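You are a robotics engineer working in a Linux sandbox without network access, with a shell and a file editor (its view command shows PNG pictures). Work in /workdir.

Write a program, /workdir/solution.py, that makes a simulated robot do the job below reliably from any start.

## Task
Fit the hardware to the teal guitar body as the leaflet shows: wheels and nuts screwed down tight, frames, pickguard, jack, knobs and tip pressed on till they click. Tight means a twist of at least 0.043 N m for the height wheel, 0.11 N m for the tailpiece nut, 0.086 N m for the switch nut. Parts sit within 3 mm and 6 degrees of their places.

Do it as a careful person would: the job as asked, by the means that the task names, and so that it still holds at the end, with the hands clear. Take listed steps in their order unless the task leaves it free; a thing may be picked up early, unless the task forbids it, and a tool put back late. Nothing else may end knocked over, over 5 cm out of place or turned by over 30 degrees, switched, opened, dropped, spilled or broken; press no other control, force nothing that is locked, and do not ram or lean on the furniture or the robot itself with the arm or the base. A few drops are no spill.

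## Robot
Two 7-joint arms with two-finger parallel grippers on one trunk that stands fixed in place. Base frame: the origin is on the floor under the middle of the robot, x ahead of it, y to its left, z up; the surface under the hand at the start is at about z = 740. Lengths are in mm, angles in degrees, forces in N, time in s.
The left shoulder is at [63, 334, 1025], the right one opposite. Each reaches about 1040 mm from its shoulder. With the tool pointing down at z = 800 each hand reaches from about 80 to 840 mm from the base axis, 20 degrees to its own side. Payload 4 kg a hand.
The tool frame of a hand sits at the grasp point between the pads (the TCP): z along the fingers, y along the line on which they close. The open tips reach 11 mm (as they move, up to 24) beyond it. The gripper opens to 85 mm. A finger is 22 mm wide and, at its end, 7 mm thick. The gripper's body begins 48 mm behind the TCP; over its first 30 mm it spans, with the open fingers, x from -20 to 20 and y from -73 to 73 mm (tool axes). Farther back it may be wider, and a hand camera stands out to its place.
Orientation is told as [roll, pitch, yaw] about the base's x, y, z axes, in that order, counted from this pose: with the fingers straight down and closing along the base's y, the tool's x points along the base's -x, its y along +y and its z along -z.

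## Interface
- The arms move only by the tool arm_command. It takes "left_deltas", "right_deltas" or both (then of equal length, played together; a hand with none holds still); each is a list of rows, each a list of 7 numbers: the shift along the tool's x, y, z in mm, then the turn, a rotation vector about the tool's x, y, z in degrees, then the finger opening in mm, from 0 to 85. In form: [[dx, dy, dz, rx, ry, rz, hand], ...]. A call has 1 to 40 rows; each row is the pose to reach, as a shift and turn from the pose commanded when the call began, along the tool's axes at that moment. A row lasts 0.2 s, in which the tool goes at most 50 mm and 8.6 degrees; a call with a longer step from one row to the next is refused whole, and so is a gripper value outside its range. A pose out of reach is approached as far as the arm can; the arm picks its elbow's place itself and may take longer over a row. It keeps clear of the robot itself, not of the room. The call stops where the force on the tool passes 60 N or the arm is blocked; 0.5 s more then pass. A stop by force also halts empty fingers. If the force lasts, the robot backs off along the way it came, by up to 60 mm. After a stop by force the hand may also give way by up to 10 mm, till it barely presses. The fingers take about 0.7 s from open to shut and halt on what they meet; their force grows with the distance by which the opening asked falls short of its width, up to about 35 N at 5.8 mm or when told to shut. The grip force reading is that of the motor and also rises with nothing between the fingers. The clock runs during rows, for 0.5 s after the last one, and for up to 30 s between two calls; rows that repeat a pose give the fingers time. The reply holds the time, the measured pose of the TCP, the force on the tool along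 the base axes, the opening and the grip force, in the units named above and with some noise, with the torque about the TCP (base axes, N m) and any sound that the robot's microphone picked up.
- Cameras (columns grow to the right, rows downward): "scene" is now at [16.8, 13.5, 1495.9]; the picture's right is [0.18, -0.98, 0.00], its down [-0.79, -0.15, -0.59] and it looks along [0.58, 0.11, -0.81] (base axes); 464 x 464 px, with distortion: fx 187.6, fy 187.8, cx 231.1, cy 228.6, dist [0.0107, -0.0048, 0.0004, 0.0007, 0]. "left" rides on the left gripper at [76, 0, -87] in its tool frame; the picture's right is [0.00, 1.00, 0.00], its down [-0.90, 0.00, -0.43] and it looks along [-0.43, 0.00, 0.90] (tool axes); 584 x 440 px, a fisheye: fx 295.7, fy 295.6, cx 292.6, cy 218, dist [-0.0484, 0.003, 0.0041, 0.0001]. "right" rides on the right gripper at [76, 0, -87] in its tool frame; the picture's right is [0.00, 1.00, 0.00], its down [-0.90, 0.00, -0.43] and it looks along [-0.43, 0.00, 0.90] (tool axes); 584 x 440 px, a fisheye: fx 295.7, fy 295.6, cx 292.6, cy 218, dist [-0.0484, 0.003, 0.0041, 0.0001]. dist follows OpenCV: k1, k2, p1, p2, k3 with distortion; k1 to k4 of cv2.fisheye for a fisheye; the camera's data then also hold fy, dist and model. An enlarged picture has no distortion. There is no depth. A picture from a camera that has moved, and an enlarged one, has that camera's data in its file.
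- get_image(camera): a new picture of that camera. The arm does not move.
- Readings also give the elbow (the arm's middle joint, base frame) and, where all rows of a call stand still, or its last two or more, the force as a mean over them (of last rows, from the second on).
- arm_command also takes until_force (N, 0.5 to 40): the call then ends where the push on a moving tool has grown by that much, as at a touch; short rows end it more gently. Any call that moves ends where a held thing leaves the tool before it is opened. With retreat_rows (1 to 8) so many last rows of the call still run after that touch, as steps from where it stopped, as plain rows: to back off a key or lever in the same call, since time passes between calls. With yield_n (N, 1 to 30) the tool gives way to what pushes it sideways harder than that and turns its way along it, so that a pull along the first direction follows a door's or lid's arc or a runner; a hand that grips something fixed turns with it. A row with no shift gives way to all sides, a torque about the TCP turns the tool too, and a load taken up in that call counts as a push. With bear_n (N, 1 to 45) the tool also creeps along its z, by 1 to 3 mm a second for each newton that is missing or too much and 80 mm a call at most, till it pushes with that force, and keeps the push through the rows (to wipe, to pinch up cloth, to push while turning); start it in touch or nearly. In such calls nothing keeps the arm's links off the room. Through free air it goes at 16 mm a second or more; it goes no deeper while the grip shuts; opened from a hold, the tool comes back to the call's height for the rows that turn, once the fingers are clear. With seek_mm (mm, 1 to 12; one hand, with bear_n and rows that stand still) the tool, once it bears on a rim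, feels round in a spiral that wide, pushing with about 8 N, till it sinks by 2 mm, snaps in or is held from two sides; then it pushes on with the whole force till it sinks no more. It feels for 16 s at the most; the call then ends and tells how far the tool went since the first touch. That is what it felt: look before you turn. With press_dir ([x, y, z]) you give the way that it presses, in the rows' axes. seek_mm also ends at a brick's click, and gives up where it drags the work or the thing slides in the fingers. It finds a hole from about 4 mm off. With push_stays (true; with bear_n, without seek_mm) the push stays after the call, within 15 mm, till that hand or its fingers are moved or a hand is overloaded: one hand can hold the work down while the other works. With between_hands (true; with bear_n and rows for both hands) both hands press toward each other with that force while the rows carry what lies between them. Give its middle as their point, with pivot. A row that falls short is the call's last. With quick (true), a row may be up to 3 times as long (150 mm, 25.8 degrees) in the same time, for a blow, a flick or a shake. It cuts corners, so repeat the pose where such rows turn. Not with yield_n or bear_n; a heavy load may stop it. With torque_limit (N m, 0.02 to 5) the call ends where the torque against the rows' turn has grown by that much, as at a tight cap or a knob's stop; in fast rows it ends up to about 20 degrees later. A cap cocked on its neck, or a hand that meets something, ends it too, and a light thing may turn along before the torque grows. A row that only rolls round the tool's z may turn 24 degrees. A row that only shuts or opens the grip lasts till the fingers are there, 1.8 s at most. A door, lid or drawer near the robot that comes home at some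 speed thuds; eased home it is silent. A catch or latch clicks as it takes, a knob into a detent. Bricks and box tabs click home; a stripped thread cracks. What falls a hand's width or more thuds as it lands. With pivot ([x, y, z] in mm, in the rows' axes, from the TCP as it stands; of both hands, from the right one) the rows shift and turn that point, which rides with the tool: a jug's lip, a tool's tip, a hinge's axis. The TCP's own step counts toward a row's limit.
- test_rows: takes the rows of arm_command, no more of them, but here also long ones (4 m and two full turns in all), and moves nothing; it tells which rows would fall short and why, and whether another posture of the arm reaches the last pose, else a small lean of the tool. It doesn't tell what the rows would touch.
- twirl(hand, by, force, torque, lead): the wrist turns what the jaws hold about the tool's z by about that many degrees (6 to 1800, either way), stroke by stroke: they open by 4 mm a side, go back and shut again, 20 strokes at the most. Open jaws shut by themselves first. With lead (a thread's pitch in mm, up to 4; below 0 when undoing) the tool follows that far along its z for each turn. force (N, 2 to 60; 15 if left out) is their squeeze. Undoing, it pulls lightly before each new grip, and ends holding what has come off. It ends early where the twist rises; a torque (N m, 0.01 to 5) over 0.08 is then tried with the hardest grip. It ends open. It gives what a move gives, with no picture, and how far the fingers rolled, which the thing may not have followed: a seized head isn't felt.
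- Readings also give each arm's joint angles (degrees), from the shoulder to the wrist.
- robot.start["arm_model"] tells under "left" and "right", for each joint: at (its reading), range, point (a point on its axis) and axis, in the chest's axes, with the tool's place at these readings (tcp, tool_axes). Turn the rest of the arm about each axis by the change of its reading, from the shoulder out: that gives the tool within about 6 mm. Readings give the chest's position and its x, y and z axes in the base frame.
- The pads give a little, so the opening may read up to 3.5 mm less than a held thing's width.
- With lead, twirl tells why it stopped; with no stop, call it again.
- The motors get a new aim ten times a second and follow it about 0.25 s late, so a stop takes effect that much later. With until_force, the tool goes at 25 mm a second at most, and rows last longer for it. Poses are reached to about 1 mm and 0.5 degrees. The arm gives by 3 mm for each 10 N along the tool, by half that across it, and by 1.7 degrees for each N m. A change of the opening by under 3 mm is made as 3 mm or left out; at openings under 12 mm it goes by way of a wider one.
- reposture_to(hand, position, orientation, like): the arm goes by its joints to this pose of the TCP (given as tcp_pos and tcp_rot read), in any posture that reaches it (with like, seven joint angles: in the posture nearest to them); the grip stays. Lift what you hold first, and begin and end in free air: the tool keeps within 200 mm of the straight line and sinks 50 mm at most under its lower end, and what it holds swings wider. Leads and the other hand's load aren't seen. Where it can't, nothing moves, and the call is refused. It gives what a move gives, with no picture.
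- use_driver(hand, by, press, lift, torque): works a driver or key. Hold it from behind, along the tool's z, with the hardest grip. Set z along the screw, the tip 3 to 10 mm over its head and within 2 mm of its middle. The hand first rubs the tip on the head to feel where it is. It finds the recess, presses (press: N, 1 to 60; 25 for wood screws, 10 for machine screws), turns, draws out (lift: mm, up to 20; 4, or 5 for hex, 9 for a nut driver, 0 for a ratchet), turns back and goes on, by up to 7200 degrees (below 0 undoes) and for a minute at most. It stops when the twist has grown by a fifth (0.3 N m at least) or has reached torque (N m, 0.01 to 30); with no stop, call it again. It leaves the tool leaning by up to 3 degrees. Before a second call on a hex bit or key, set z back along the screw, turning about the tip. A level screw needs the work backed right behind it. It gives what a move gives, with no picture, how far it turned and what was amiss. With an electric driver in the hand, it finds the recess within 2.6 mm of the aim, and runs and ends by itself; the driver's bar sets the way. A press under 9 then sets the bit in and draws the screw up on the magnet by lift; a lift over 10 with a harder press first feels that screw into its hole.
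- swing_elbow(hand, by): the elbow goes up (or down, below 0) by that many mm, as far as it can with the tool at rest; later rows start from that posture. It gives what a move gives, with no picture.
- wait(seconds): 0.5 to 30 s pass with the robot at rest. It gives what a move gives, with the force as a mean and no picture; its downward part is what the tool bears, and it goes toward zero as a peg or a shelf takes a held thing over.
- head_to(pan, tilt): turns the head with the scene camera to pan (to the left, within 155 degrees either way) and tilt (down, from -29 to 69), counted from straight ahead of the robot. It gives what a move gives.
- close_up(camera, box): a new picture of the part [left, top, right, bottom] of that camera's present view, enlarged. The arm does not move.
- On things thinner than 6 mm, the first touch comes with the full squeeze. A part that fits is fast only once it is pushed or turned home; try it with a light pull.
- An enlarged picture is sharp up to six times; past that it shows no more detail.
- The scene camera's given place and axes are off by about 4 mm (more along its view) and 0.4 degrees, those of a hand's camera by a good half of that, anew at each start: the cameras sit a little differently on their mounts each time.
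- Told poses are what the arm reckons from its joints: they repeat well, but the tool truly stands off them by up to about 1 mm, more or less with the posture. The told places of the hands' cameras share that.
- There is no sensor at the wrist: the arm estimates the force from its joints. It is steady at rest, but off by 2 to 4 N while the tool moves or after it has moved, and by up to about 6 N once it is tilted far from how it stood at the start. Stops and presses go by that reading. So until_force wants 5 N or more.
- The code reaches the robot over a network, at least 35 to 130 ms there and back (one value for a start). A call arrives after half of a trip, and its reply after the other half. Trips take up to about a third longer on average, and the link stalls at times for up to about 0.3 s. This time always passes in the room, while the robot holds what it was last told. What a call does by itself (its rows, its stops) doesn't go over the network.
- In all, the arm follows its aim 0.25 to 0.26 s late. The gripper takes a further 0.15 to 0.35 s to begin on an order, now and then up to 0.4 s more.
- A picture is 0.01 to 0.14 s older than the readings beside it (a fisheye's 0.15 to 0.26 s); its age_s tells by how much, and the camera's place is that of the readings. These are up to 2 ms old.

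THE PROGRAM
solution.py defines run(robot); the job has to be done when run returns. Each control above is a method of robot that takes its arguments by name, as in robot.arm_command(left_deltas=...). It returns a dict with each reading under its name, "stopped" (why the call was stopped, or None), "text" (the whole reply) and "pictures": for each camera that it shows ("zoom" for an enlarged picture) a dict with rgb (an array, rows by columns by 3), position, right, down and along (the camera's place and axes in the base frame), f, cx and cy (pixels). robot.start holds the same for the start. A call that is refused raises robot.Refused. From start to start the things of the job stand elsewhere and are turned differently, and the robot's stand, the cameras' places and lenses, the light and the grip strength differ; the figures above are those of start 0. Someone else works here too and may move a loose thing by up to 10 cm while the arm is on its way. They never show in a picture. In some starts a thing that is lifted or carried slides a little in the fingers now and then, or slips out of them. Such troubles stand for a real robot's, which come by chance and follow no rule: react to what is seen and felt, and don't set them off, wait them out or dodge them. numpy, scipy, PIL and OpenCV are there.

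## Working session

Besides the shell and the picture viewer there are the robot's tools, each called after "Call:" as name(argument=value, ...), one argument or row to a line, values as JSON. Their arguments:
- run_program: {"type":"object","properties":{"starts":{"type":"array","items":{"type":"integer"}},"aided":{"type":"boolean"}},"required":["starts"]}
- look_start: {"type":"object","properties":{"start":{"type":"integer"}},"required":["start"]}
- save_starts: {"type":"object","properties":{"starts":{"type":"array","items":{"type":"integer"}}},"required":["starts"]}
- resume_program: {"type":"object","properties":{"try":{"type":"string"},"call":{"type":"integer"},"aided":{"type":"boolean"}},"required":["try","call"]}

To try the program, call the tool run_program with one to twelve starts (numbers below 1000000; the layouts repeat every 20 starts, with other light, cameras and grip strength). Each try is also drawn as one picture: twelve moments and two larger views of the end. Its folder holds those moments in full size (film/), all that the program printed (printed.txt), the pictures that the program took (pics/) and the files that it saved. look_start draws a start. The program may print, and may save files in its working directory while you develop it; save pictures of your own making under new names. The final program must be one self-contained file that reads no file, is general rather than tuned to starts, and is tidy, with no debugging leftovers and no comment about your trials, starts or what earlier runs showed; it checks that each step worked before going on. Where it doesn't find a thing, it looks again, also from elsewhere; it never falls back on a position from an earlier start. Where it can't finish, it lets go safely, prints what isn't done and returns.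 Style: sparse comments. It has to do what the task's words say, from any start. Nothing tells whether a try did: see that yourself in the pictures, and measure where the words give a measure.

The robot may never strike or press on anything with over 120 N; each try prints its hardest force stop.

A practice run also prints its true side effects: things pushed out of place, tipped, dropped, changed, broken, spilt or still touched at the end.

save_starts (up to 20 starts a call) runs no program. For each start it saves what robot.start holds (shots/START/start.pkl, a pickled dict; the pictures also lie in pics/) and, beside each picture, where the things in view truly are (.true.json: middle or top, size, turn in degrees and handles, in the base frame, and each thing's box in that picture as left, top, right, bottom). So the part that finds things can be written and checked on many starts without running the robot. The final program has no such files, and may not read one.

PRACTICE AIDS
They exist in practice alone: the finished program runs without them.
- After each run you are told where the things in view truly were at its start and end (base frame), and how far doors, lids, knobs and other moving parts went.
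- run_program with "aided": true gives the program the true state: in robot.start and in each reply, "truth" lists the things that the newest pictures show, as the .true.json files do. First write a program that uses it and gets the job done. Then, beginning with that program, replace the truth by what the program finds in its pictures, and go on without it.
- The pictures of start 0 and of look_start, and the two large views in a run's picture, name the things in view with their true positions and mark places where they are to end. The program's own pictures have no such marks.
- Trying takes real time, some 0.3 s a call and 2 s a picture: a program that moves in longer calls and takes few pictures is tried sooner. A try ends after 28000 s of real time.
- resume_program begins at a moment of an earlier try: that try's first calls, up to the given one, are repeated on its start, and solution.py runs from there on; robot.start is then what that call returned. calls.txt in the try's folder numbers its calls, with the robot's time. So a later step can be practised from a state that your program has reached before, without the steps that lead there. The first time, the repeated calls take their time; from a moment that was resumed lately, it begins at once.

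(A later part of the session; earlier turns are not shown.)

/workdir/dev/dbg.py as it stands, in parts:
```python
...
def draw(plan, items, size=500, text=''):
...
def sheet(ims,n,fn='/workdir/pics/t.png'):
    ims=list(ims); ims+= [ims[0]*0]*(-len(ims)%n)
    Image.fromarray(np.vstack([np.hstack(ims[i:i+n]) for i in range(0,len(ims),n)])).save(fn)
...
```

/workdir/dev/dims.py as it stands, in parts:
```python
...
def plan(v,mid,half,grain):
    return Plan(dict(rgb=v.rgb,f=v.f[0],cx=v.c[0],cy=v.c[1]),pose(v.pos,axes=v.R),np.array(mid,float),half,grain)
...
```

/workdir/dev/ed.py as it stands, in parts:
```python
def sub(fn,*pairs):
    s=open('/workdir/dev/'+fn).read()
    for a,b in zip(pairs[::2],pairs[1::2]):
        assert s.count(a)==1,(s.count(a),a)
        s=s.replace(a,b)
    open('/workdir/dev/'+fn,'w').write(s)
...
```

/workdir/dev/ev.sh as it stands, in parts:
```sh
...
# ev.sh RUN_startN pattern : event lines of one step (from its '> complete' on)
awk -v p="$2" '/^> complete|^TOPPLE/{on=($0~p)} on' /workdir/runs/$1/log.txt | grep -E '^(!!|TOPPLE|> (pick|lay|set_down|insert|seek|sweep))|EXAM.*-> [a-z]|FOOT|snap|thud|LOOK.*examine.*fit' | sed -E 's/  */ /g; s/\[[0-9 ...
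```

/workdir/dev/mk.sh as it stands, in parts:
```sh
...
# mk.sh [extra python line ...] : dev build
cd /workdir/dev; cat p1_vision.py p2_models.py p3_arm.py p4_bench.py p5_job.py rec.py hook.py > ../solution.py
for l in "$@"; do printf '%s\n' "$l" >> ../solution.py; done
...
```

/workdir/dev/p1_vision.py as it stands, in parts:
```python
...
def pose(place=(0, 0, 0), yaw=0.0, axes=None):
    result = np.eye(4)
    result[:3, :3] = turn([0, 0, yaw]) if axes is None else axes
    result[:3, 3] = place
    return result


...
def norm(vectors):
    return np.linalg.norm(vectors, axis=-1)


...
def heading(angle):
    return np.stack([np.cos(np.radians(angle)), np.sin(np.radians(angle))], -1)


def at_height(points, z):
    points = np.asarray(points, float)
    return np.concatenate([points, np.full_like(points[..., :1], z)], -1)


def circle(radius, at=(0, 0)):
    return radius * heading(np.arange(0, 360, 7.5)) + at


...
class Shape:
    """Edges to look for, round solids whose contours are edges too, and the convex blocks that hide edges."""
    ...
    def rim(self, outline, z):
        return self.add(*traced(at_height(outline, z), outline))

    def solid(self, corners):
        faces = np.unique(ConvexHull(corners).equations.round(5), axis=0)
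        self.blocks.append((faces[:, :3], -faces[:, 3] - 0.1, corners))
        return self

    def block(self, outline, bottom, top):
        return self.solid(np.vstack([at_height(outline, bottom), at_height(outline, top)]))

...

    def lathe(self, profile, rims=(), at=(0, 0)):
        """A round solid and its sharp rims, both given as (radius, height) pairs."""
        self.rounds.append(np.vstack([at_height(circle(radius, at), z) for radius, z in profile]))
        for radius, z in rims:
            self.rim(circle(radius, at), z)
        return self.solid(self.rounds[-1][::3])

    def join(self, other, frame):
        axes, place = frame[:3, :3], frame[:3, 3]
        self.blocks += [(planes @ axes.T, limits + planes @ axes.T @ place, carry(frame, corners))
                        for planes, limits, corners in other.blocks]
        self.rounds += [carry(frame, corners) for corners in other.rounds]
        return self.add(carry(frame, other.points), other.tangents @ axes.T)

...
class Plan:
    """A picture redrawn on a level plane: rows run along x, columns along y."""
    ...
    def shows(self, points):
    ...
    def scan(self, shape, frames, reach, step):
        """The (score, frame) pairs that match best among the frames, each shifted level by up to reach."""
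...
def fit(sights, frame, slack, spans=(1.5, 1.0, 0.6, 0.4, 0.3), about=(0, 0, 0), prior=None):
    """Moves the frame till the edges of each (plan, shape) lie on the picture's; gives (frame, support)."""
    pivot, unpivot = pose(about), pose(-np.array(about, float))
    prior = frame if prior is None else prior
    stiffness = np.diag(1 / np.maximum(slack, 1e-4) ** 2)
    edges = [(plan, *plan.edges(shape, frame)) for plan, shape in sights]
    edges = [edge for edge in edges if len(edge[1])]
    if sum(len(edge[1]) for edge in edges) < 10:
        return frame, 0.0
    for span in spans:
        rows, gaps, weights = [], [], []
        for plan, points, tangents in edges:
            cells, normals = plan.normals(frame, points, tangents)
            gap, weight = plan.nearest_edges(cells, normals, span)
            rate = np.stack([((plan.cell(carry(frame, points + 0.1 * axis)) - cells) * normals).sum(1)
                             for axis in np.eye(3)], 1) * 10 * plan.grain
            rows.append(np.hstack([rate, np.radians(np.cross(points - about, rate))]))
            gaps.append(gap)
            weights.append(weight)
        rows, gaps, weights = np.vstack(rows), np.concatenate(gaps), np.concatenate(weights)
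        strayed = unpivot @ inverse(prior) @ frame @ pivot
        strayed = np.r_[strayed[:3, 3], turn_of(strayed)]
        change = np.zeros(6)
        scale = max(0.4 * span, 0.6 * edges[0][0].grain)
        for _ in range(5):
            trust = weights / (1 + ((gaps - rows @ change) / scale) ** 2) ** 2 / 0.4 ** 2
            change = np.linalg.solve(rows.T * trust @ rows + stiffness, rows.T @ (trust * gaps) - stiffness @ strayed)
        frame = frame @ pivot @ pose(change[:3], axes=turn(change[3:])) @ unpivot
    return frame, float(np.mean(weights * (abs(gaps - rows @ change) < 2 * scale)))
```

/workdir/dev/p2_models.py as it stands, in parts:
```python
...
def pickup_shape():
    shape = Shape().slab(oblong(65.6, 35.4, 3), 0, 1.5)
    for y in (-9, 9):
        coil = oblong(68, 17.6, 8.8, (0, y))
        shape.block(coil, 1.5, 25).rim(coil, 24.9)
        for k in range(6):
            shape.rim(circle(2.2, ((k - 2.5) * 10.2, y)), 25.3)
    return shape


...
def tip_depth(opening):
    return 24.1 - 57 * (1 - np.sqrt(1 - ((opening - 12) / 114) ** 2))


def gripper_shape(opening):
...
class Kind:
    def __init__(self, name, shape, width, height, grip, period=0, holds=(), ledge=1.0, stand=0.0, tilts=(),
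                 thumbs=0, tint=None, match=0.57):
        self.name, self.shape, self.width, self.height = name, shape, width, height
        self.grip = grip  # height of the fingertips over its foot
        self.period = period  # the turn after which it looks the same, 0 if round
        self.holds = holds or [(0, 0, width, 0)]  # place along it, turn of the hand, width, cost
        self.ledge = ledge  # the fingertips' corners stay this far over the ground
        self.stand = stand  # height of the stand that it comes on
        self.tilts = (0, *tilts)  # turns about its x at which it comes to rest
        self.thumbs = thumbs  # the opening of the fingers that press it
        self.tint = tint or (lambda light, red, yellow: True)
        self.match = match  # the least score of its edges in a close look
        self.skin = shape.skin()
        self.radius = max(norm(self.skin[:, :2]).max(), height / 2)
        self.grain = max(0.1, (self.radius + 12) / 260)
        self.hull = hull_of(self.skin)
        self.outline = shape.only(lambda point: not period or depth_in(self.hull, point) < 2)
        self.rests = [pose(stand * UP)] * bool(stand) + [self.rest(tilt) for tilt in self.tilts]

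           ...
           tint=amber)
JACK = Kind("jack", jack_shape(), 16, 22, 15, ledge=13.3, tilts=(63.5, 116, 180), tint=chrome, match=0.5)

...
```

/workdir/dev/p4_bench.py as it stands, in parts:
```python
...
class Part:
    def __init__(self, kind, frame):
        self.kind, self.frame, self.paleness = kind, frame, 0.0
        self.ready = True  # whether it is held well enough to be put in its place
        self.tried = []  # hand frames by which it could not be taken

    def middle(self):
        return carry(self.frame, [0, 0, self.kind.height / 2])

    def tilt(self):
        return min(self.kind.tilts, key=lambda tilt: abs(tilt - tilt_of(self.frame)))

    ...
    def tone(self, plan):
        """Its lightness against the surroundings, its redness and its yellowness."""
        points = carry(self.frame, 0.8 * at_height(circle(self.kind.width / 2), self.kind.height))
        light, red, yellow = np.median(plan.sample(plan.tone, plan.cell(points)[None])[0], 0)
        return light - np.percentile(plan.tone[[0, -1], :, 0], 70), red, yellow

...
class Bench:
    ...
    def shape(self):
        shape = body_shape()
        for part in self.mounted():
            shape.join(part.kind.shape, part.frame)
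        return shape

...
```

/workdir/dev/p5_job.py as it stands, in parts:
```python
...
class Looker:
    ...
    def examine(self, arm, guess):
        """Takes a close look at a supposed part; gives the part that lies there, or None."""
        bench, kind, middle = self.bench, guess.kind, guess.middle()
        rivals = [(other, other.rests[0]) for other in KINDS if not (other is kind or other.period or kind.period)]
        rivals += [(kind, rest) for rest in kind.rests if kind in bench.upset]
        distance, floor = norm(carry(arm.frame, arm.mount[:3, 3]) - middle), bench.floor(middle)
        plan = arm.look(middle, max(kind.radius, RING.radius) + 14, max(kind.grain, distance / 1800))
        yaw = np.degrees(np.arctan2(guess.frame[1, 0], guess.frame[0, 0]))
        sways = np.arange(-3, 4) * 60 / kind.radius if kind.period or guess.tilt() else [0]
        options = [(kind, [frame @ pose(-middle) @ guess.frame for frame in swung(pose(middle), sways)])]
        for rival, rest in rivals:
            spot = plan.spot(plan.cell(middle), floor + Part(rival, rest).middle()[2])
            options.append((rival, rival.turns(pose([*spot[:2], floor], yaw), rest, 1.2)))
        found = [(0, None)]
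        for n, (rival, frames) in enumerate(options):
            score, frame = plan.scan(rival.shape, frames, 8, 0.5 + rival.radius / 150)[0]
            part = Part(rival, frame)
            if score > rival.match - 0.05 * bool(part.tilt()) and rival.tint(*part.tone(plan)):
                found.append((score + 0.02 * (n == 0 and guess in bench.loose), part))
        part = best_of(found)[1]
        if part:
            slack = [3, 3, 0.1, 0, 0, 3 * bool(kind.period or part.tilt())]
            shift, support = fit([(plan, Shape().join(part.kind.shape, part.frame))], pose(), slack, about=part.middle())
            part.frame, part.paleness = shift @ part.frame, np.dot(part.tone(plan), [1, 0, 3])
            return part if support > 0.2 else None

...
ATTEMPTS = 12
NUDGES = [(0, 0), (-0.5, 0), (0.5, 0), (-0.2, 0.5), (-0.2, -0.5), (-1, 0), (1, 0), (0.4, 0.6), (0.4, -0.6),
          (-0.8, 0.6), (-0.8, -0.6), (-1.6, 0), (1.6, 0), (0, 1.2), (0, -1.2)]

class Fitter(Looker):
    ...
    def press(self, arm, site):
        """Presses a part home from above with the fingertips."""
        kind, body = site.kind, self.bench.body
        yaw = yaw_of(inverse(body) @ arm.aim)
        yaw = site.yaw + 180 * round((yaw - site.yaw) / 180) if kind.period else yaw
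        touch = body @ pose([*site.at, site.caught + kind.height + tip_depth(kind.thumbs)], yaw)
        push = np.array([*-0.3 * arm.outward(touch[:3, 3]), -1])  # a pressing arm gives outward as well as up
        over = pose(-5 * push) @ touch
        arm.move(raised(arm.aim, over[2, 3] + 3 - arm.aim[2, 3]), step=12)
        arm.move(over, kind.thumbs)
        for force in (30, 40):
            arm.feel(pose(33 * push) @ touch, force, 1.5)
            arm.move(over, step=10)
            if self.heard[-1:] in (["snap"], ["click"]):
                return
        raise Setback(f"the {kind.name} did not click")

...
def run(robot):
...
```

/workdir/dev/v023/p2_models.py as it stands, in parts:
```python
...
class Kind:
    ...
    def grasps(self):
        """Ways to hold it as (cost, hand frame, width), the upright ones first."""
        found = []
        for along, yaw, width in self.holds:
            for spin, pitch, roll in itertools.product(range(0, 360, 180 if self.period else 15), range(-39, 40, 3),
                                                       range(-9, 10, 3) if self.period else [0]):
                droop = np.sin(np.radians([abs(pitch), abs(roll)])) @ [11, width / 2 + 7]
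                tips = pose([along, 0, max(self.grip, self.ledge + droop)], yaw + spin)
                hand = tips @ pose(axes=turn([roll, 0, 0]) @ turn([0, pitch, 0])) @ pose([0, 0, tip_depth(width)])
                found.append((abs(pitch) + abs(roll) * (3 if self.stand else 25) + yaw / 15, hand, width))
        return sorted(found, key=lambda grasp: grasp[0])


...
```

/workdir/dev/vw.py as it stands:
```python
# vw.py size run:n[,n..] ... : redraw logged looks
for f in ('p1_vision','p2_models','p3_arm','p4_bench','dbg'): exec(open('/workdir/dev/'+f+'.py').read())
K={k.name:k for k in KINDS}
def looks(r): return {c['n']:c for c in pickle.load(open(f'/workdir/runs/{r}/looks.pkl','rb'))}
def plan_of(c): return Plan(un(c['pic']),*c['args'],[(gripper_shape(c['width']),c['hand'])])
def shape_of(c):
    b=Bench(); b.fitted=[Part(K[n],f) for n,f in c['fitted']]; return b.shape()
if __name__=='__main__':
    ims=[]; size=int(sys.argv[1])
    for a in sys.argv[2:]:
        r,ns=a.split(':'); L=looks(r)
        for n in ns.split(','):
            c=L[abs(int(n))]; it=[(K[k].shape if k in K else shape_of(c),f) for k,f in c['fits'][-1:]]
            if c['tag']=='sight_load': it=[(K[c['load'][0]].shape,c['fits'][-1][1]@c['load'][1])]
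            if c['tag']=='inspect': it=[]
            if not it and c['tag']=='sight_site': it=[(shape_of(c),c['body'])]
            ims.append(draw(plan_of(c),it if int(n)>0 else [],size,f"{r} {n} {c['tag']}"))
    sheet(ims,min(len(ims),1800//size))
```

```bash
cd /workdir/dev && python3 vw.py 360 027_start110:199,-202 027_start117:194,-197 027_start8:-198 027_start8:195 027_start110:213,220 && awk '/^TOPPLE/{on=($0~/pickup/)} on' ../runs/027_start8/log.txt | grep -E "LOOK.*examine|EXAM|^> pick" | sed -E 's/  */ /g; s/\[[0-9]+s\]//; s/@\([^)]*\)//' | cut -c1-110 | awk '/LOOK/{l=$0;next} /^> pick/{p="PICK";next} {if(p||$0!~/None/) print p, l, $0; p=""}' | sed 's/EXAM.*->/->/;s/LOOK//;s/examine//' | head -6
```

```text
   267  picup:0.68 picup:0.68 fit 0.45 tone [-0.35 0.07 0.06]  -> pickup[545. 217.7 760.8]/90/-180
   268  jacck:0.69 jacck:0.68 fit 0.75 tone [-0.56 0.2 0.16]  -> jack[589.6 199.6 803.5]/116/-62
PICK   274  picup:0.35 picup:0.26  -> None
   279  picup:0.73 picup:0.60 fit 0.71 tone [-0.52 0.08 0.04]  -> pickup[547.5 219.3 760.8]/90/180
PICK   282  picup:0.32 picup:0.27  -> None
   287  picup:0.72 picup:0.59 fit 0.73 tone [-0.55 0.08 0.04]  -> pickup[543.6 219.6 760.8]/90/180
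```

View /workdir/pics/t.png

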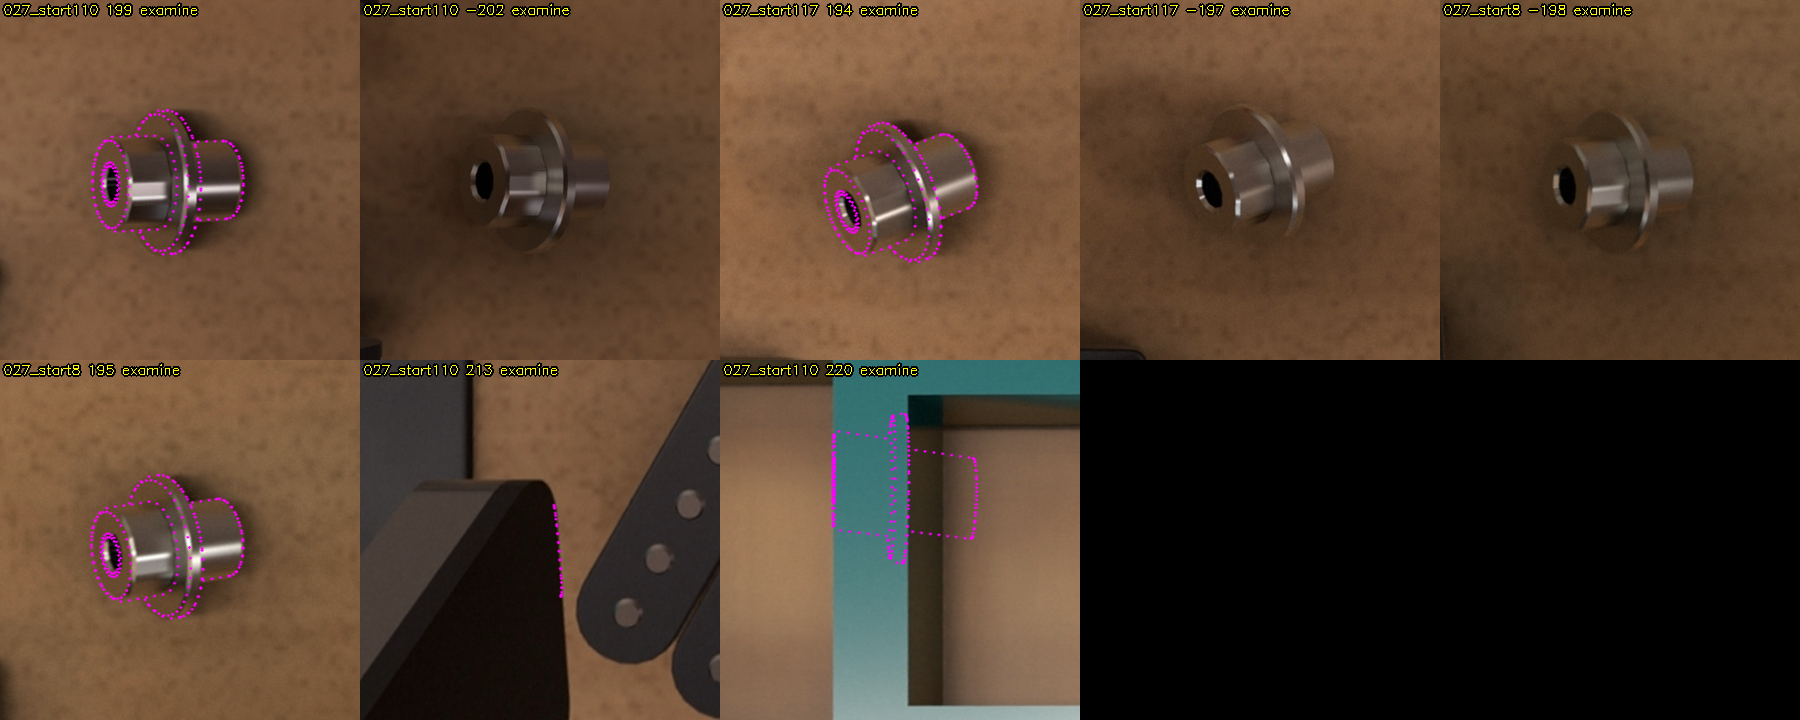

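```bash
cd /workdir/dev && python3 vw.py 400 027_start8:279,-282,287,-274 && awk '/^TOPPLE/{on=($0~/tip/)} on' ../runs/027_start4/log.txt | grep -vE "^  #|LOOK|EXAM.*None" | cut -c1-150 | head -12; grep -n "TOPPLE\|slipped" ../runs/027_start4/log.txt | cut -c1-150; cat ../runs/027_start4/printed.txt | tail -5; ls ../runs/027_start4 | head -40 | tr '\n' ' '
```

```text
TOPPLE switch tip [ 595.03 -300.94  748.69] [ 22.37 -61.47  90.4 ]
141:TOPPLE knob [559.03 527.06 749.72] [-20.34 -55.61 -36.51]
166:!! insert Setback('the knob slipped from the fingers')
217:TOPPLE switch tip [ 595.03 -300.94  748.69] [ 22.37 -61.47  90.4 ]
219:TOPPLE FAILED Traceback (most recent call last):
223:    raise Setback(f"the {self.lost.kind.name} slipped from the fingers")
224:<run_path>.Setback: the switch tip slipped from the fingers
896:TOPPLE jack [ 559.03 -156.94  746.58] [  9.42 -54.11 131.56]
956:!! insert Setback('the jack slipped from the fingers')
1152:TOPPLE pickup [ 535.03 -192.19  757.8 ] [90.  0.  0.]
1194:!! lay Setback('the pickup slipped from the fingers')
1249:TOPPLE knob [559.03 383.06 749.63] [   3.27  -74.93 -129.31]
1403:TOPPLE tailpiece nut [559.03 479.06 749.7 ] [ 44.77 -41.43  59.2 ]
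SKIPPED switch tip@(88.0, -147.0) the switch tip was not found
SKIPPED jack@(75.0, 128.0) the jack was not where it had been seen
calls.txt film film.png log.txt looks.pkl pics printed.txt sheet0.jpg sheet1.jpg sheet10.jpg sheet11.jpg sheet12.jpg sheet13.jpg sheet14.jpg sheet15.jpg sheet16.jpg sheet17.jpg sheet18.jpg sheet19.jpg sheet2.jpg sheet3.jpg sheet4.jpg sheet5.jpg sheet6.jpg sheet7.jpg sheet8.jpg sheet9.jpg solution.py state148.pkl state561.pkl state709.pkl state770.pkl state878.pkl state900.pkl state98.pkl 
```

View /workdir/pics/t.png

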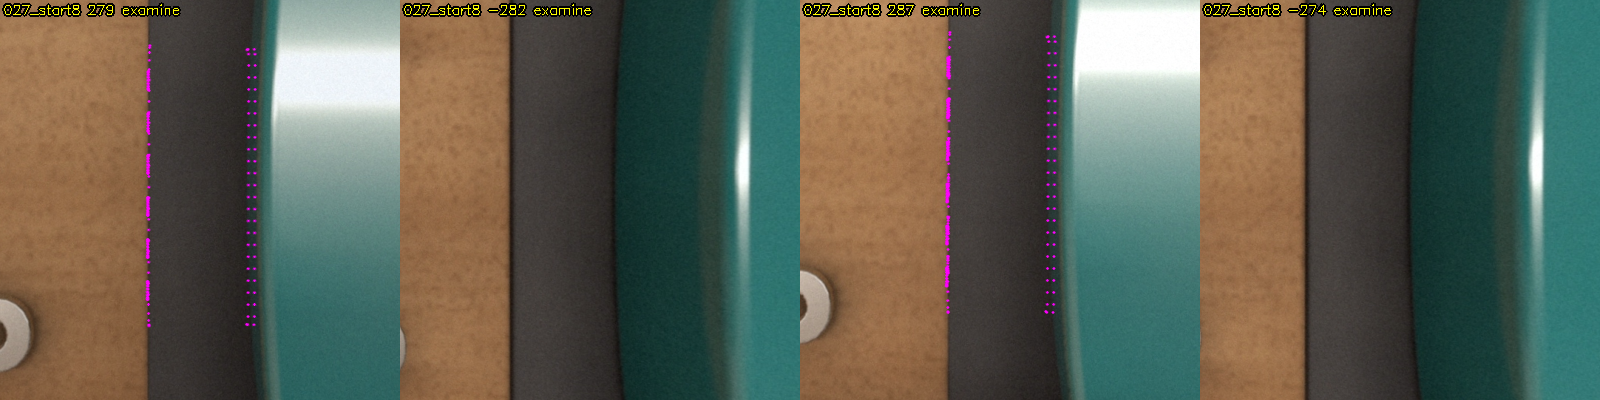

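```bash
cd /workdir/dev && sed -n 205,240p ../runs/027_start4/log.txt | cut -c1-170 | grep -v "^ *File\|wait sec"; cat dbg.py | head -30
```

```text
  TRUTH [('gold dome knob', [-103.1, 8.6, 12.0], [3.0, 22.0], 0, 151.0)]
> pick right switch tip[ 732.5 -129.   740. ] switch tip@(88.0, -147.0) [233s]
  #139 200.6 l  21r w26 > 355.4 599.4 1000.9 | 0.0 0.1 -68.7 F 0.6 -0.2 0.7 Mz 0.04 w 26.0 0.0 q7 -70.2 ez 1431
  #140 202.6 l  7r w26 > 260.5 679.6 1025.3 | -0.1 0.3 -30.0 F -1.0 2.2 0.1 Mz 0.03 w 26.0 0.0 q7 -88.8 ez 1432
  #141 209.2 r  26r w23 > 732.7 -128.3 845.4 | 0.0 0.0 150.0 F 2.2 -1.3 -0.5 Mz 0.0 w 23.1 0.0 q7 -41.2 ez 1182
  LOOK 143 examine swiip:0.69 heiel:0.30 fit 0.76 tone [-0.52  0.75  0.98]
  EXAM switch tip[ 732.5 -129.   740. ] -> switch tip[ 731.3 -129.8  740. ]
  #144 211.9 r  4r w23 > 731.6 -129.5 795.6 | 0.0 0.0 150.0 F -0.2 0.8 -0.1 Mz -0.16 w 23.1 0.1 q7 -39.5 ez 1169
  #145 213.9 r  7r w23 until_force=9 > 731.5 -129.4 768.8 | 0.0 0.0 150.0 F 0.2 -0.9 1.5 Mz -0.04 w 23.1 0.1 q7 -39.2 ez 1157
  #146 215.3 r  2r w0 > 731.5 -129.4 768.8 | 0.0 0.0 150.0 F 0.3 -1.0 1.4 Mz -0.03 w 10.9 29.9 q7 -39.2 ez 1157
  #147 216.5 r  3r w0 > 732.1 -130.2 781.0 | 0.0 0.0 150.0 F -0.3 -0.3 0.3 Mz -0.13 w 10.9 29.7 q7 -39.4 ez 1162
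TOPPLE switch tip [ 595.03 -300.94  748.69] [ 22.37 -61.47  90.4 ]
  #148 220.2 r  18r w0 > 645.6 -264.2 810.6 | -23.7 29.3 -152.2 F 0.0 -0.8 -0.4 Mz -0.02 w 0.0 21.4 q7 63.8 ez 1272 stopped in row 11 (right hand): the held thing left th
TOPPLE FAILED Traceback (most recent call last):
    stopped = self.send(between(self.aim, frames[0], 48, 8.4)[:-1] + frames[:count], opening)
    raise Setback(f"the {self.lost.kind.name} slipped from the fingers")
<run_path>.Setback: the switch tip slipped from the fingers

> complete switch tip@(88.0, -147.0) [252s]
> seek switch tip[ 651.6 -247.9  787.6] [252s]
  #149 222.9 r  10r w85 > 606.1 -254.6 946.7 | -0.9 8.2 -179.9 F 0.2 -1.3 -0.2 Mz 0.02 w 85.2 0.0 q7 -5.0 ez 1383
> scout right [ 649.75 -253.01  740.  ] 150 150 0.33 [254s]
  LOOK 152 examine swing:0.47 swiip:0.00
  EXAM switch tip[ 495.9 -395.   745.5]/90/24 -> None
  LOOK 153 examine swiip:0.66 swiip:0.59 fit 0.43 tone [-1.16  0.24  0.19]
  EXAM switch tip[ 510.4 -125.8  745.5]/90/169 -> jack[ 511.5 -117.3  740. ]
  LOOK 154 examine swiip:0.69 swiip:0.67
  EXAM switch tip[ 523.2 -377.7  745.5]/90/-118 -> None
  LOOK 155 examine swiip:0.54 swiip:0.54
  EXAM switch tip[ 672.9 -119.1  745.5]/90/-94 -> None
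  LOOK 156 examine swiip:0.68 swiip:0.60
  EXAM switch tip[ 510.1 -110.2  748.5]/90/145 -> None
import pickle, sys, glob, os, json
from PIL import Image
np.set_printoptions(suppress=True,linewidth=200,precision=2)
def draw(plan, items, size=500, text=''):
    k=size/max(plan.rgb.shape[:2]); im=cv2.resize(plan.rgb,None,fx=k,fy=k,interpolation=cv2.INTER_CUBIC)
    for n,(shape,frame) in enumerate(items):
        P,T=plan.edges(shape,frame)
        for c in (plan.cell(carry(frame,P))+0.5)*k-0.5:
            cv2.circle(im,(int(c[1]*16),int(c[0]*16)),12,[(255,0,255),(0,255,0),(0,100,255)][n%3],-1,cv2.LINE_AA,4)
    im=np.ascontiguousarray(im[::-1,::-1]); o=np.zeros((size,size,3),np.uint8); o[:im.shape[0],:im.shape[1]]=im[:size,:size]
    cv2.putText(o,text,(3,14),0,0.45,(0,0,0),3); cv2.putText(o,text,(3,14),0,0.45,(255,255,0),1)
    return o
def sheet(ims,n,fn='/workdir/pics/t.png'):
    ims=list(ims); ims+= [ims[0]*0]*(-len(ims)%n)
    Image.fromarray(np.vstack([np.hstack(ims[i:i+n]) for i in range(0,len(ims),n)])).save(fn)
un=lambda p:{**p,'rgb':cv2.imdecode(p['rgb'],1)}
NAMES={'tailpiece':TAILPIECE,'guitar bridge':BRIDGE,'cream pickup':PICKUP,'black pickup':PICKUP,'pickup frame':FRAME,'control plate':PLATE,'pickguard':GUARD,'switch ring':RING,'height wheel':WHEEL,'tailpiece nut':NUT,'gold dome knob':KNOB,'switch nut':SWITCH_NUT,'switch tip':TIP,'output jack':JACK}
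def from_truth(t):
    k=NAMES[t['name']]; y=t['yaw']+{PLATE:0,GUARD:180}.get(k,90)
    return pose([*t['centre'][:2],740+k.stand],y)
```

```bash
cd /workdir/dev && cat > t.py <<'E'
exec(open('vw.py').read().split("if __name__")[0])
L=looks('027_start4'); c=[c for n,c in L.items() if c['tag']=='scout' and n>149][0]
p=plan_of(c); print(c['n'],c['args'][1:])
im=draw(p,[],900,'scout')
f=sorted(glob.glob('/workdir/runs/027_start4/film/*')); print(f[-3:])
sheet([im],1)
E
python3 t.py
```

```text
151 (array([ 649.75, -253.01,  740.  ]), array([240, 240]), 0.8)
['/workdir/runs/027_start4/film/09_828s.png', '/workdir/runs/027_start4/film/10_1022s.png', '/workdir/runs/027_start4/film/11_1179s.png']
```

View /workdir/pics/t.png

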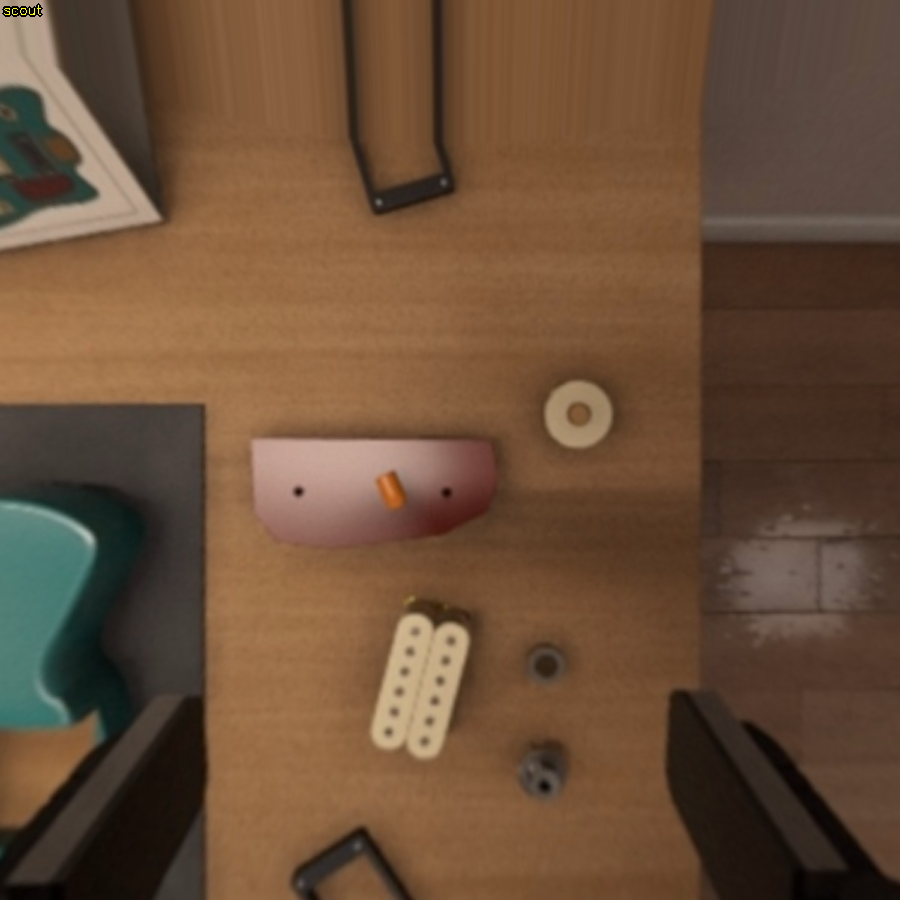

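```bash
cd /workdir/runs && for d in 023_* 027_*; do awk -v d=$d '/^> insert/{if(n>1) print d,k,side,s; n=0;s=""} /FELT/{n++;k=$2;side=$3; s=s sprintf(" (%.1f,%.1f:%.0f)",$4,$5,$6)} END{if(n>1) print d,k,side,s}' $d/log.txt; done | sed 's/_start/_/' | cut -c1-200 | head -50; cat 023_*/log.txt 027_*/log.txt | grep -c "^> insert"
```

```text
023_11 bridge left  (0.1,-0.1:27) (-0.7,-0.1:12)
023_11 pickup_frame right  (0.1,0.2:13) (-0.8,-0.2:12) (0.3,-0.2:12) (-0.4,0.1:9) (0.1,-0.5:2)
023_11 control_plate left  (0.3,0.2:14) (-0.8,0.5:14) (0.5,-0.5:2)
023_11 knob left  (0.1,0.1:12) (-0.4,0.1:13) (0.6,0.5:4)
023_11 knob left  (-0.2,0.4:12) (0.1,0.1:12) (0.3,0.3:4)
023_13 height_wheel left  (-0.5,-0.0:26) (-0.7,0.1:26) (0.7,0.2:18) (0.4,0.6:25) (-0.1,-1.4:26) (-0.9,0.1:26) (0.9,0.2:18) (0.8,0.4:24) (0.1,-0.3:26) (-0.7,0.4:26) (-0.9,-0.8:26) (-1.3,-0.5:26) (0.7,0
023_13 height_wheel left  (0.6,-0.1:25) (-0.7,-0.1:26) (1.2,0.3:24) (-0.7,0.2:26) (-0.1,-1.2:26) (-0.7,-0.1:26) (1.2,0.3:17) (1.0,0.5:16) (0.9,-0.8:25) (-1.1,0.4:26) (-0.5,-0.7:26) (-1.4,-0.2:26) (1.1
023_13 height_wheel left  (1.0,0.3:24) (0.0,-0.3:25) (0.8,0.1:17) (0.2,0.6:25) (0.0,-0.9:26) (-0.6,0.5:26) (0.9,0.2:16) (0.9,0.2:16) (1.0,-0.3:23) (-0.6,0.2:26) (-1.0,-0.6:26) (-1.9,-0.1:26) (0.8,0.2:
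023_13 height_wheel left  (0.7,-0.8:24) (0.3,0.2:24) (0.8,-0.0:15) (0.4,0.2:24) (-0.1,-0.2:25) (-1.4,-0.1:26) (0.8,0.1:8) (0.5,0.1:5)
023_13 pickup_frame right  (-0.5,-0.2:13) (-0.2,-0.2:13) (0.2,-0.2:1)
023_13 jack right  (0.1,0.4:-2) (-0.2,0.2:-1) (0.4,-0.3:-1) (-0.1,0.5:-6)
023_13 knob left  (-0.3,0.3:12) (-0.8,-0.0:13) (0.6,0.2:11) (-0.5,0.2:13) (0.2,-0.4:12) (-1.1,-0.2:13) (1.0,0.2:3)
023_13 knob left  (-0.2,-0.5:14) (-0.4,-0.2:14) (-0.1,-0.3:5)
023_14 pickup_frame right  (-0.1,-0.1:13) (-0.1,-0.2:13) (0.6,0.3:1)
023_14 jack left  (0.1,-0.2:-1) (-0.2,0.7:-0) (0.8,-0.2:-1) (-0.0,0.5:-0) (-0.5,0.1:-0) (-1.1,-0.7:-0) (1.6,0.1:-4)
023_14 control_plate left  (0.0,-1.0:14) (-0.3,0.4:2)
023_14 knob left  (0.1,0.1:12) (-0.3,0.2:13) (0.5,0.3:12) (-0.2,0.2:12) (-0.3,-0.3:12) (-1.1,-0.1:12) (0.4,-0.1:12) (0.4,0.0:4)
023_14 switch_ring right  (0.0,-0.3:9) (-0.1,-0.2:9) (0.3,-0.1:2)
023_21 control_plate left  (-0.5,-0.2:13) (-0.4,-0.0:2)
023_21 knob left  (0.1,-0.2:10) (-0.6,-0.1:9) (0.4,-0.0:9) (0.4,0.4:9) (-0.3,-0.5:9) (-1.6,-0.3:10) (0.9,0.2:9) (1.1,0.4:8) (0.5,-0.6:9) (-1.3,0.7:8) (-0.6,-0.1:8) (-1.8,-0.2:8) (0.8,0.2:7) (0.5,0.4:7
023_3 knob left  (-0.5,0.4:14) (-0.1,0.2:15) (-0.0,0.3:15) (-0.6,0.5:10) (0.0,-0.1:15) (-0.7,0.5:10) (0.3,0.1:15) (-0.8,0.6:10) (-0.2,0.5:14) (-0.5,0.5:11) (-0.7,-0.5:15) (-0.6,-0.3:15) (1.1,0.1:15) (
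023_3 knob left  (-0.4,0.3:9) (-0.2,-0.0:15) (-0.2,0.3:10) (-0.4,0.4:9) (0.1,-0.1:14) (-0.5,0.1:14) (-0.0,0.3:14) (-0.5,0.5:9) (0.3,-0.2:14) (-0.4,0.3:9) (-0.5,-1.0:15) (-1.2,-0.0:7) (1.9,0.5:16) (-1.
023_3 knob left  (0.2,0.3:12) (-0.5,-0.4:13) (0.6,0.6:4)
023_3 knob right  (-0.3,-0.2:13) (-0.3,-0.1:13) (0.2,-0.2:12) (-0.1,0.1:12) (-0.6,-0.6:13) (-1.1,0.1:13) (1.0,-0.1:12) (0.4,0.1:4)
023_3 switch_ring right  (-0.2,-0.1:9) (-0.3,-0.2:9) (0.9,-0.1:4)
023_4 pickup_frame right  (-0.3,-0.1:13) (-0.1,0.3:1)
023_4 control_plate left  (0.3,-0.3:13) (-0.5,0.3:13) (0.4,0.3:13) (0.3,0.3:14) (-0.1,-0.4:2)
023_4 knob left  (-0.2,-0.3:12) (-0.4,-0.2:12) (0.2,0.1:4)
023_4 switch_ring right  (0.1,0.2:9) (-0.2,0.1:9) (0.2,0.0:2)
023_6 height_wheel left  (-0.2,0.3:23) (0.2,0.1:4)
023_6 pickup_frame right  (-0.2,-0.6:12) (-0.6,0.3:12) (0.4,-0.0:1)
023_6 pickup_frame right  (-0.1,-0.1:12) (-0.5,0.1:13) (-0.1,0.2:1)
023_6 knob left  (0.2,-0.4:12) (-0.1,0.0:4)
023_6 knob left  (-0.1,0.2:12) (-0.1,-0.1:4)
023_6 knob left  (0.3,-0.0:12) (-0.1,0.2:12) (0.1,0.2:14) (0.2,0.4:6)
023_6 knob left  (0.4,-0.1:12) (-1.5,0.1:13) (0.6,0.4:12) (0.1,0.5:12) (-0.1,-0.4:13) (-1.6,-0.2:13) (0.8,0.2:3)
023_8 pickguard right  (0.1,-0.6:11) (-0.4,0.4:7)
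023_8 pickup_frame right  (-0.4,-0.3:13) (0.4,0.2:1)
023_8 control_plate left  (-0.3,-0.5:13) (-0.9,-0.3:13) (-0.4,0.4:14) (-0.2,0.1:13) (-0.2,-0.8:13) (-1.1,-0.2:3)
023_8 knob left  (0.5,0.4:12) (-0.7,-0.7:13) (0.4,0.5:11) (0.6,0.4:5)
023_8 knob left  (0.1,-0.9:13) (-0.3,0.0:13) (0.4,0.2:4)
023_8 switch_ring right  (-0.1,-0.3:10) (0.4,0.3:9) (0.2,0.5:2)
027_110 knob left  (0.3,0.4:11) (-0.4,0.2:12) (0.2,0.3:4)
027_110 knob left  (-0.4,0.0:13) (-0.3,-0.2:13) (0.3,0.0:12) (0.1,0.5:12) (-0.5,-0.1:13) (-1.1,0.1:13) (0.8,0.2:12) (0.3,0.4:4)
027_111 knob left  (0.1,0.1:12) (-0.5,0.2:13) (0.2,0.3:12) (-0.1,-0.1:12) (0.1,-0.5:13) (-1.4,0.1:13) (0.3,0.3:12) (0.3,0.4:4)
027_111 jack left  (0.5,-0.5:-4) (-308.4,42.0:-33)
027_112 jack right  (0.3,0.3:-4) (477.1,213.5:-47)
027_4 jack right  (-0.7,0.4:-4) (452.4,-36.7:-27)
027_4 knob left  (-0.3,0.2:12) (-0.2,0.4:9) (-0.2,0.1:11) (-0.2,0.3:8) (-0.5,0.2:12) (-0.6,0.4:11) (-0.0,0.5:8) (-0.3,0.4:8) (-0.1,0.5:8) (-0.5,-0.1:11) (-0.3,0.1:11) (-1.3,-0.0:12) (0.3,0.5:12) (-0.0
027_8 knob left  (0.5,-0.0:12) (-1.1,0.2:13) (0.2,-0.7:4)
192
```

```bash
cd /workdir/dev && cat > t.py <<'E'
from ed import *
sub('p1_vision.py',
'''    def lathe(self, profile, rims=(), at=(0, 0)):
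        """A round solid and its sharp rims, both given as (radius, height) pairs."""
        self.rounds.append(np.vstack([at_height(circle(radius, at), z) for radius, z in profile]))
        for radius, z in rims:
            self.rim(circle(radius, at), z)
        return self.solid(self.rounds[-1][::3])
''','''    def contour(self, layers):
        self.rounds.append(np.vstack([at_height(outline, z) for outline, z in layers]))
        return self

    def lathe(self, profile, rims=(), at=(0, 0)):
        """A round solid and its sharp rims, both given as (radius, height) pairs."""
        self.contour((circle(radius, at), z) for radius, z in profile)
        for radius, z in rims:
            self.rim(circle(radius, at), z)
        return self.solid(self.rounds[-1][::3])
''',
'''        rows, gaps, weights = [], [], []
''','''        found = []
''',
'''            rows.append(np.hstack([rate, np.radians(np.cross(points - about, rate))]))
            gaps.append(gap)
            weights.append(weight)
        rows, gaps, weights = np.vstack(rows), np.concatenate(gaps), np.concatenate(weights)
''','''            found.append((np.hstack([rate, np.radians(np.cross(points - about, rate))]), normals, gap, weight))
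        rows, normals, gaps, weights = map(np.concatenate, zip(*found))
''',
'''    return frame, float(np.mean(weights * (abs(gaps - rows @ change) < 2 * scale)))
''','''    facing = (normals @ heading(np.arange(0, 180, 15)).T) ** 4
    return frame, (weights * (abs(gaps - rows @ change) < 2 * scale) @ facing / (facing.sum(0) + 1)).min()
''',
'''lie on the picture's; gives (frame, support)."""''','''lie on the picture's.

    Gives the frame and its support: the share of edges that are met, in the direction where it is least.
    """''')
sub('p2_models.py',
'''        shape.block(coil, 1.5, 25).rim(coil, 24.9)
''','''        shape.block(coil, 1.5, 25).rim(coil, 24.9).contour([(coil, 1.5), (coil, 24.9)])
''',
'''thumbs=0, tint=None''','''thumbs=0, boss=0, tint=None''',
'''        self.thumbs = thumbs  # the opening of the fingers that press it
''','''        self.thumbs, self.boss = thumbs, boss  # the opening of the fingers that press it, and what rises between them
''',
'''ledge=13.3, tilts=(63.5, 116, 180), tint=chrome, match=0.5)''','''ledge=13.3, tilts=(63.5, 116, 180), thumbs=18, boss=9,
            tint=chrome, match=0.5)''')
sub('p4_bench.py','''        self.kind, self.frame, self.paleness = kind, frame, 0.0
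''','''        self.kind, self.frame = kind, frame
        self.paleness = np.inf  # measured while it stands as it came; one that was handled keeps its turn
''')
sub('p5_job.py',
'''site.caught + kind.height + tip_depth(kind.thumbs)''','''site.caught + kind.height - kind.boss + tip_depth(kind.thumbs)''',
'''            part = Part(rival, frame)
            if score > rival.match - 0.05 * bool(part.tilt()) and rival.tint(*part.tone(plan)):
                found.append((score + 0.02 * (n == 0 and guess in bench.loose), part))
''','''            part, expected = Part(rival, frame), n == 0 and guess in bench.loose
            least = rival.match - bool(part.tilt()) * (0.18 if expected else 0.05)
            if score > least and rival.tint(*part.tone(plan)) and plan.shows(part.middle()[None]).all():
                found.append((score + 0.02 * expected, part))
''',
'''            part.frame, part.paleness = shift @ part.frame, np.dot(part.tone(plan), [1, 0, 3])
''','''            part.frame = shift @ part.frame
            if not part.tilt():
                part.paleness = np.dot(part.tone(plan), [1, 0, 3])
''',
'''NUDGES = [(0, 0), (-0.5, 0), (0.5, 0), (-0.2, 0.5), (-0.2, -0.5), (-1, 0), (1, 0), (0.4, 0.6), (0.4, -0.6),
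          (-0.8, 0.6), (-0.8, -0.6), (-1.6, 0), (1.6, 0), (0, 1.2), (0, -1.2)]''',
'''NUDGES = [np.sqrt(k) * heading(137.5 * k - 105) * [0.42, 0.3] + [0.2, 0] for k in range(16)]''')
E
python3 t.py; cat sc.py; cat > ds.py <<'E'
# ds.py run.. : directional support of accepted examine looks
exec(open('vw.py').read().split("if __name__")[0])
import collections
R=collections.defaultdict(list)
for r in sys.argv[1:]:
  for d in sorted(glob.glob(f'/workdir/runs/{r}*')):
    d=d.split('/')[-1]
    for n,c in looks(d).items():
        if c['tag']=='examine' and c['fits'] and c['fits'][-1][0] in K:
            part=Part(K[c['fits'][-1][0]],c['fits'][-1][1]); plan=plan_of(c)
            if not plan.shows(part.middle()[None]).all(): print('hidden',d,n,part.kind.name); continue
            s=fit([(plan,Shape().join(part.kind.shape,part.frame))],pose(),[3,3,.1,0,0,3*bool(part.kind.period or part.tilt())],about=part.middle())[1]
            sc=plan.scan(part.kind.shape,[part.frame],2,0.5+part.kind.radius/150)[0][0]
            R[part.kind.name,part.tilt()].append((round(s,2),round(sc,2),d[9:],n))
for k,v in sorted(R.items()):
    v.sort(); print(k,len(v),'med',v[len(v)//2][0],'minscore',min(x[1] for x in v),' '.join(f'{a}/{b}@{c}:{n}' for a,b,c,n in v[:5]))
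E
python3 ds.py 027
```

```text
# accepted examine scores per kind
import sys,re,glob,numpy as np
res={}
for d in sorted(sum((glob.glob(f'/workdir/runs/{r}*') for r in sys.argv[1:]),[])):
    look=None; ctx=''
    for l in open(d+'/log.txt'):
        if l.startswith('> '): ctx=l.split()[1]
        if 'LOOK' in l: look=l
        m=re.search(r'EXAM.*-> ([a-z ]+)\[.*\](/\d+)?',l)
        if m:
            k=m[1]; s=re.search(k[:3]+k[-2:]+r':(\S+)',look); f=re.search(r'fit (\S+)',look)
            res.setdefault((k+(m[2] or ''),ctx),[]).append((float(s[1]) if s else 0,float(f[1])))
for k,v in sorted(res.items()): v=np.array(v); print(k,len(v),'score',np.sort(v[:,0])[:4],np.median(v[:,0]).round(2),'support',np.sort(v[:,1])[:4])
hidden 027_start110 213 jack
hidden 027_start110 370 tailpiece nut
hidden 027_start111 282 jack
hidden 027_start111 302 jack
hidden 027_start4 153 jack
hidden 027_start4 177 tailpiece nut
hidden 027_start4 180 tailpiece nut
hidden 027_start4 366 tailpiece nut
hidden 027_start4 422 tailpiece nut
hidden 027_start4 425 tailpiece nut
hidden 027_start4 472 switch ring
hidden 027_start4 572 jack
hidden 027_start4 602 jack
hidden 027_start4 636 jack
hidden 027_start4 661 jack
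hidden 027_start4 686 jack
hidden 027_start8 230 jack
hidden 027_start8 247 jack
hidden 027_start8 268 jack
('bridge', 0) 6 med 0.68 minscore 0.78 0.51/0.83@117:75 0.55/0.82@110:73 0.57/0.86@8:81 0.68/0.88@111:71 0.7/0.84@112:70
('control plate', 0) 6 med 0.82 minscore 0.88 0.63/0.88@8:80 0.76/0.9@112:82 0.81/0.9@110:84 0.82/0.9@4:84 0.87/0.89@117:86
('height wheel', 0) 15 med 0.66 minscore 0.56 0.37/0.62@111:289 0.44/0.57@112:251 0.46/0.56@4:685 0.59/0.84@4:86 0.6/0.84@111:74
('jack', 0) 22 med 0.57 minscore 0.53 0.31/0.53@4:775 0.35/0.54@111:271 0.37/0.55@112:235 0.38/0.56@112:284 0.41/0.62@111:46
('jack', 63.5) 34 med 0.39 minscore 0.44 0.05/0.5@111:291 0.11/0.47@110:220 0.12/0.44@111:311 0.14/0.55@4:715 0.15/0.56@4:567
('jack', 116) 7 med 0.39 minscore 0.44 0.26/0.51@4:648 0.28/0.53@4:673 0.35/0.59@112:276 0.39/0.44@112:244 0.44/0.49@112:287
('knob', 0) 52 med 0.53 minscore 0.59 0.23/0.66@4:74 0.3/0.7@8:70 0.31/0.67@4:76 0.33/0.65@8:71 0.34/0.64@4:75
('knob', 90) 16 med 0.52 minscore 0.68 0.38/0.69@112:338 0.41/0.78@110:101 0.45/0.78@4:774 0.46/0.77@117:276 0.47/0.68@111:352
('pickguard', 0) 6 med 0.71 minscore 0.8 0.63/0.83@117:46 0.65/0.83@110:46 0.68/0.84@112:44 0.71/0.8@8:43 0.73/0.81@111:40
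('pickup', 0) 20 med 0.66 minscore 0.6 0.29/0.72@110:257 0.3/0.6@8:254 0.42/0.73@112:292 0.45/0.64@4:700 0.55/0.82@117:50
('pickup', 90) 11 med 0.18 minscore 0.58 0.1/0.68@8:287 0.13/0.69@8:311 0.14/0.67@8:279 0.15/0.59@8:267 0.18/0.67@8:295
('pickup frame', 0) 12 med 0.62 minscore 0.72 0.49/0.74@8:33 0.55/0.77@117:33 0.55/0.79@110:33 0.6/0.78@4:33 0.6/0.79@110:34
('switch nut', 0) 6 med 0.66 minscore 0.62 0.49/0.68@8:47 0.55/0.62@111:47 0.61/0.69@117:39 0.66/0.64@110:41 0.74/0.74@4:40
('switch ring', 0) 6 med 0.58 minscore 0.83 0.46/0.83@8:46 0.5/0.85@4:50 0.54/0.85@111:45 0.58/0.85@117:51 0.66/0.86@110:39
('switch tip', 0) 17 med 0.61 minscore 0.65 0.36/0.72@8:38 0.41/0.72@117:40 0.42/0.73@112:39 0.49/0.74@4:51 0.52/0.74@111:35
('switch tip', 90) 10 med 0.47 minscore 0.69 0.38/0.74@112:138 0.42/0.73@8:144 0.43/0.69@8:147 0.45/0.73@111:160 0.46/0.77@110:148
('tailpiece', 0) 6 med 0.47 minscore 0.64 0.4/0.65@111:70 0.4/0.71@8:68 0.42/0.67@4:72 0.47/0.68@112:69 0.48/0.72@117:87
('tailpiece nut', 0) 58 med 0.4 minscore 0.51 0.14/0.54@117:333 0.14/0.6@117:330 0.16/0.58@4:423 0.2/0.62@4:481 0.22/0.51@4:275
('tailpiece nut', 90) 7 med 0.44 minscore 0.52 0.25/0.56@117:346 0.33/0.57@4:887 0.42/0.52@111:391 0.44/0.55@8:407 0.44/0.69@111:394
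```

```bash
cd /workdir/dev && cat > t.py <<'E'
exec(open('vw.py').read().split("if __name__")[0])
out=[]
for d in sorted(glob.glob('/workdir/runs/02[67]*')):
    d=d.split('/')[-1]; cs=[c for n,c in looks(d).items() if c['tag']=='calibrate']; f=gripper_shape(85.3)
    for a,b in zip(cs[::2],cs[1::2]):
        sights=[(Plan(un(c['pic']),*c['args']),f) for c in (a,b)]
        guesses = [plan.scan(f, [pose([0, 0, z]) for z in (-4, 0, 4)], 12, 0.5)[0][1] for plan, _ in sights]
        r=[fit(sights, g, [5, 5, 5, 0.15, 0.15, 0.15], (2.5, 1.5, 1, 0.6, 0.4, 0.3, 0.3),prior=pose()) for g in guesses+[pose()]]
        best=max(r,key=lambda x:x[1])
        out.append(f"{d[9:]}:{best[1]:.2f}"+''.join(f'/{s:.2f}({norm(x[:3,3]-best[0][:3,3]):.1f})' for x,s in r if norm(x[:3,3]-best[0][:3,3])>0.25))
print(' '.join(out))
E
python3 t.py
```

```text
100:0.80 100:0.59/0.26(2.5) 101:0.76 101:0.62/0.28(3.8) 102:0.82/0.51(2.1) 102:0.91 103:0.78 103:0.66 104:0.78 104:0.37/0.26(4.6)/0.23(10.4) 104:0.89/0.27(3.1) 105:0.78 105:0.74 106:0.83 106:0.77 107:0.87/0.42(6.8) 107:0.84/0.34(3.9) 108:0.81/0.25(5.8) 108:0.83/0.42(6.7) 109:0.82/0.38(7.7) 109:0.80/0.47(2.2) 110:0.81 110:0.51/0.48(1.8)/0.49(1.8) 111:0.84/0.77(0.3)/0.11(4.3) 111:0.80 112:0.80/0.24(2.0) 112:0.76/0.42(5.5) 117:0.86/0.39(1.6)/0.29(3.8) 117:0.80 4:0.79 4:0.84/0.28(4.9) 8:0.79 8:0.59/0.56(2.3)
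```

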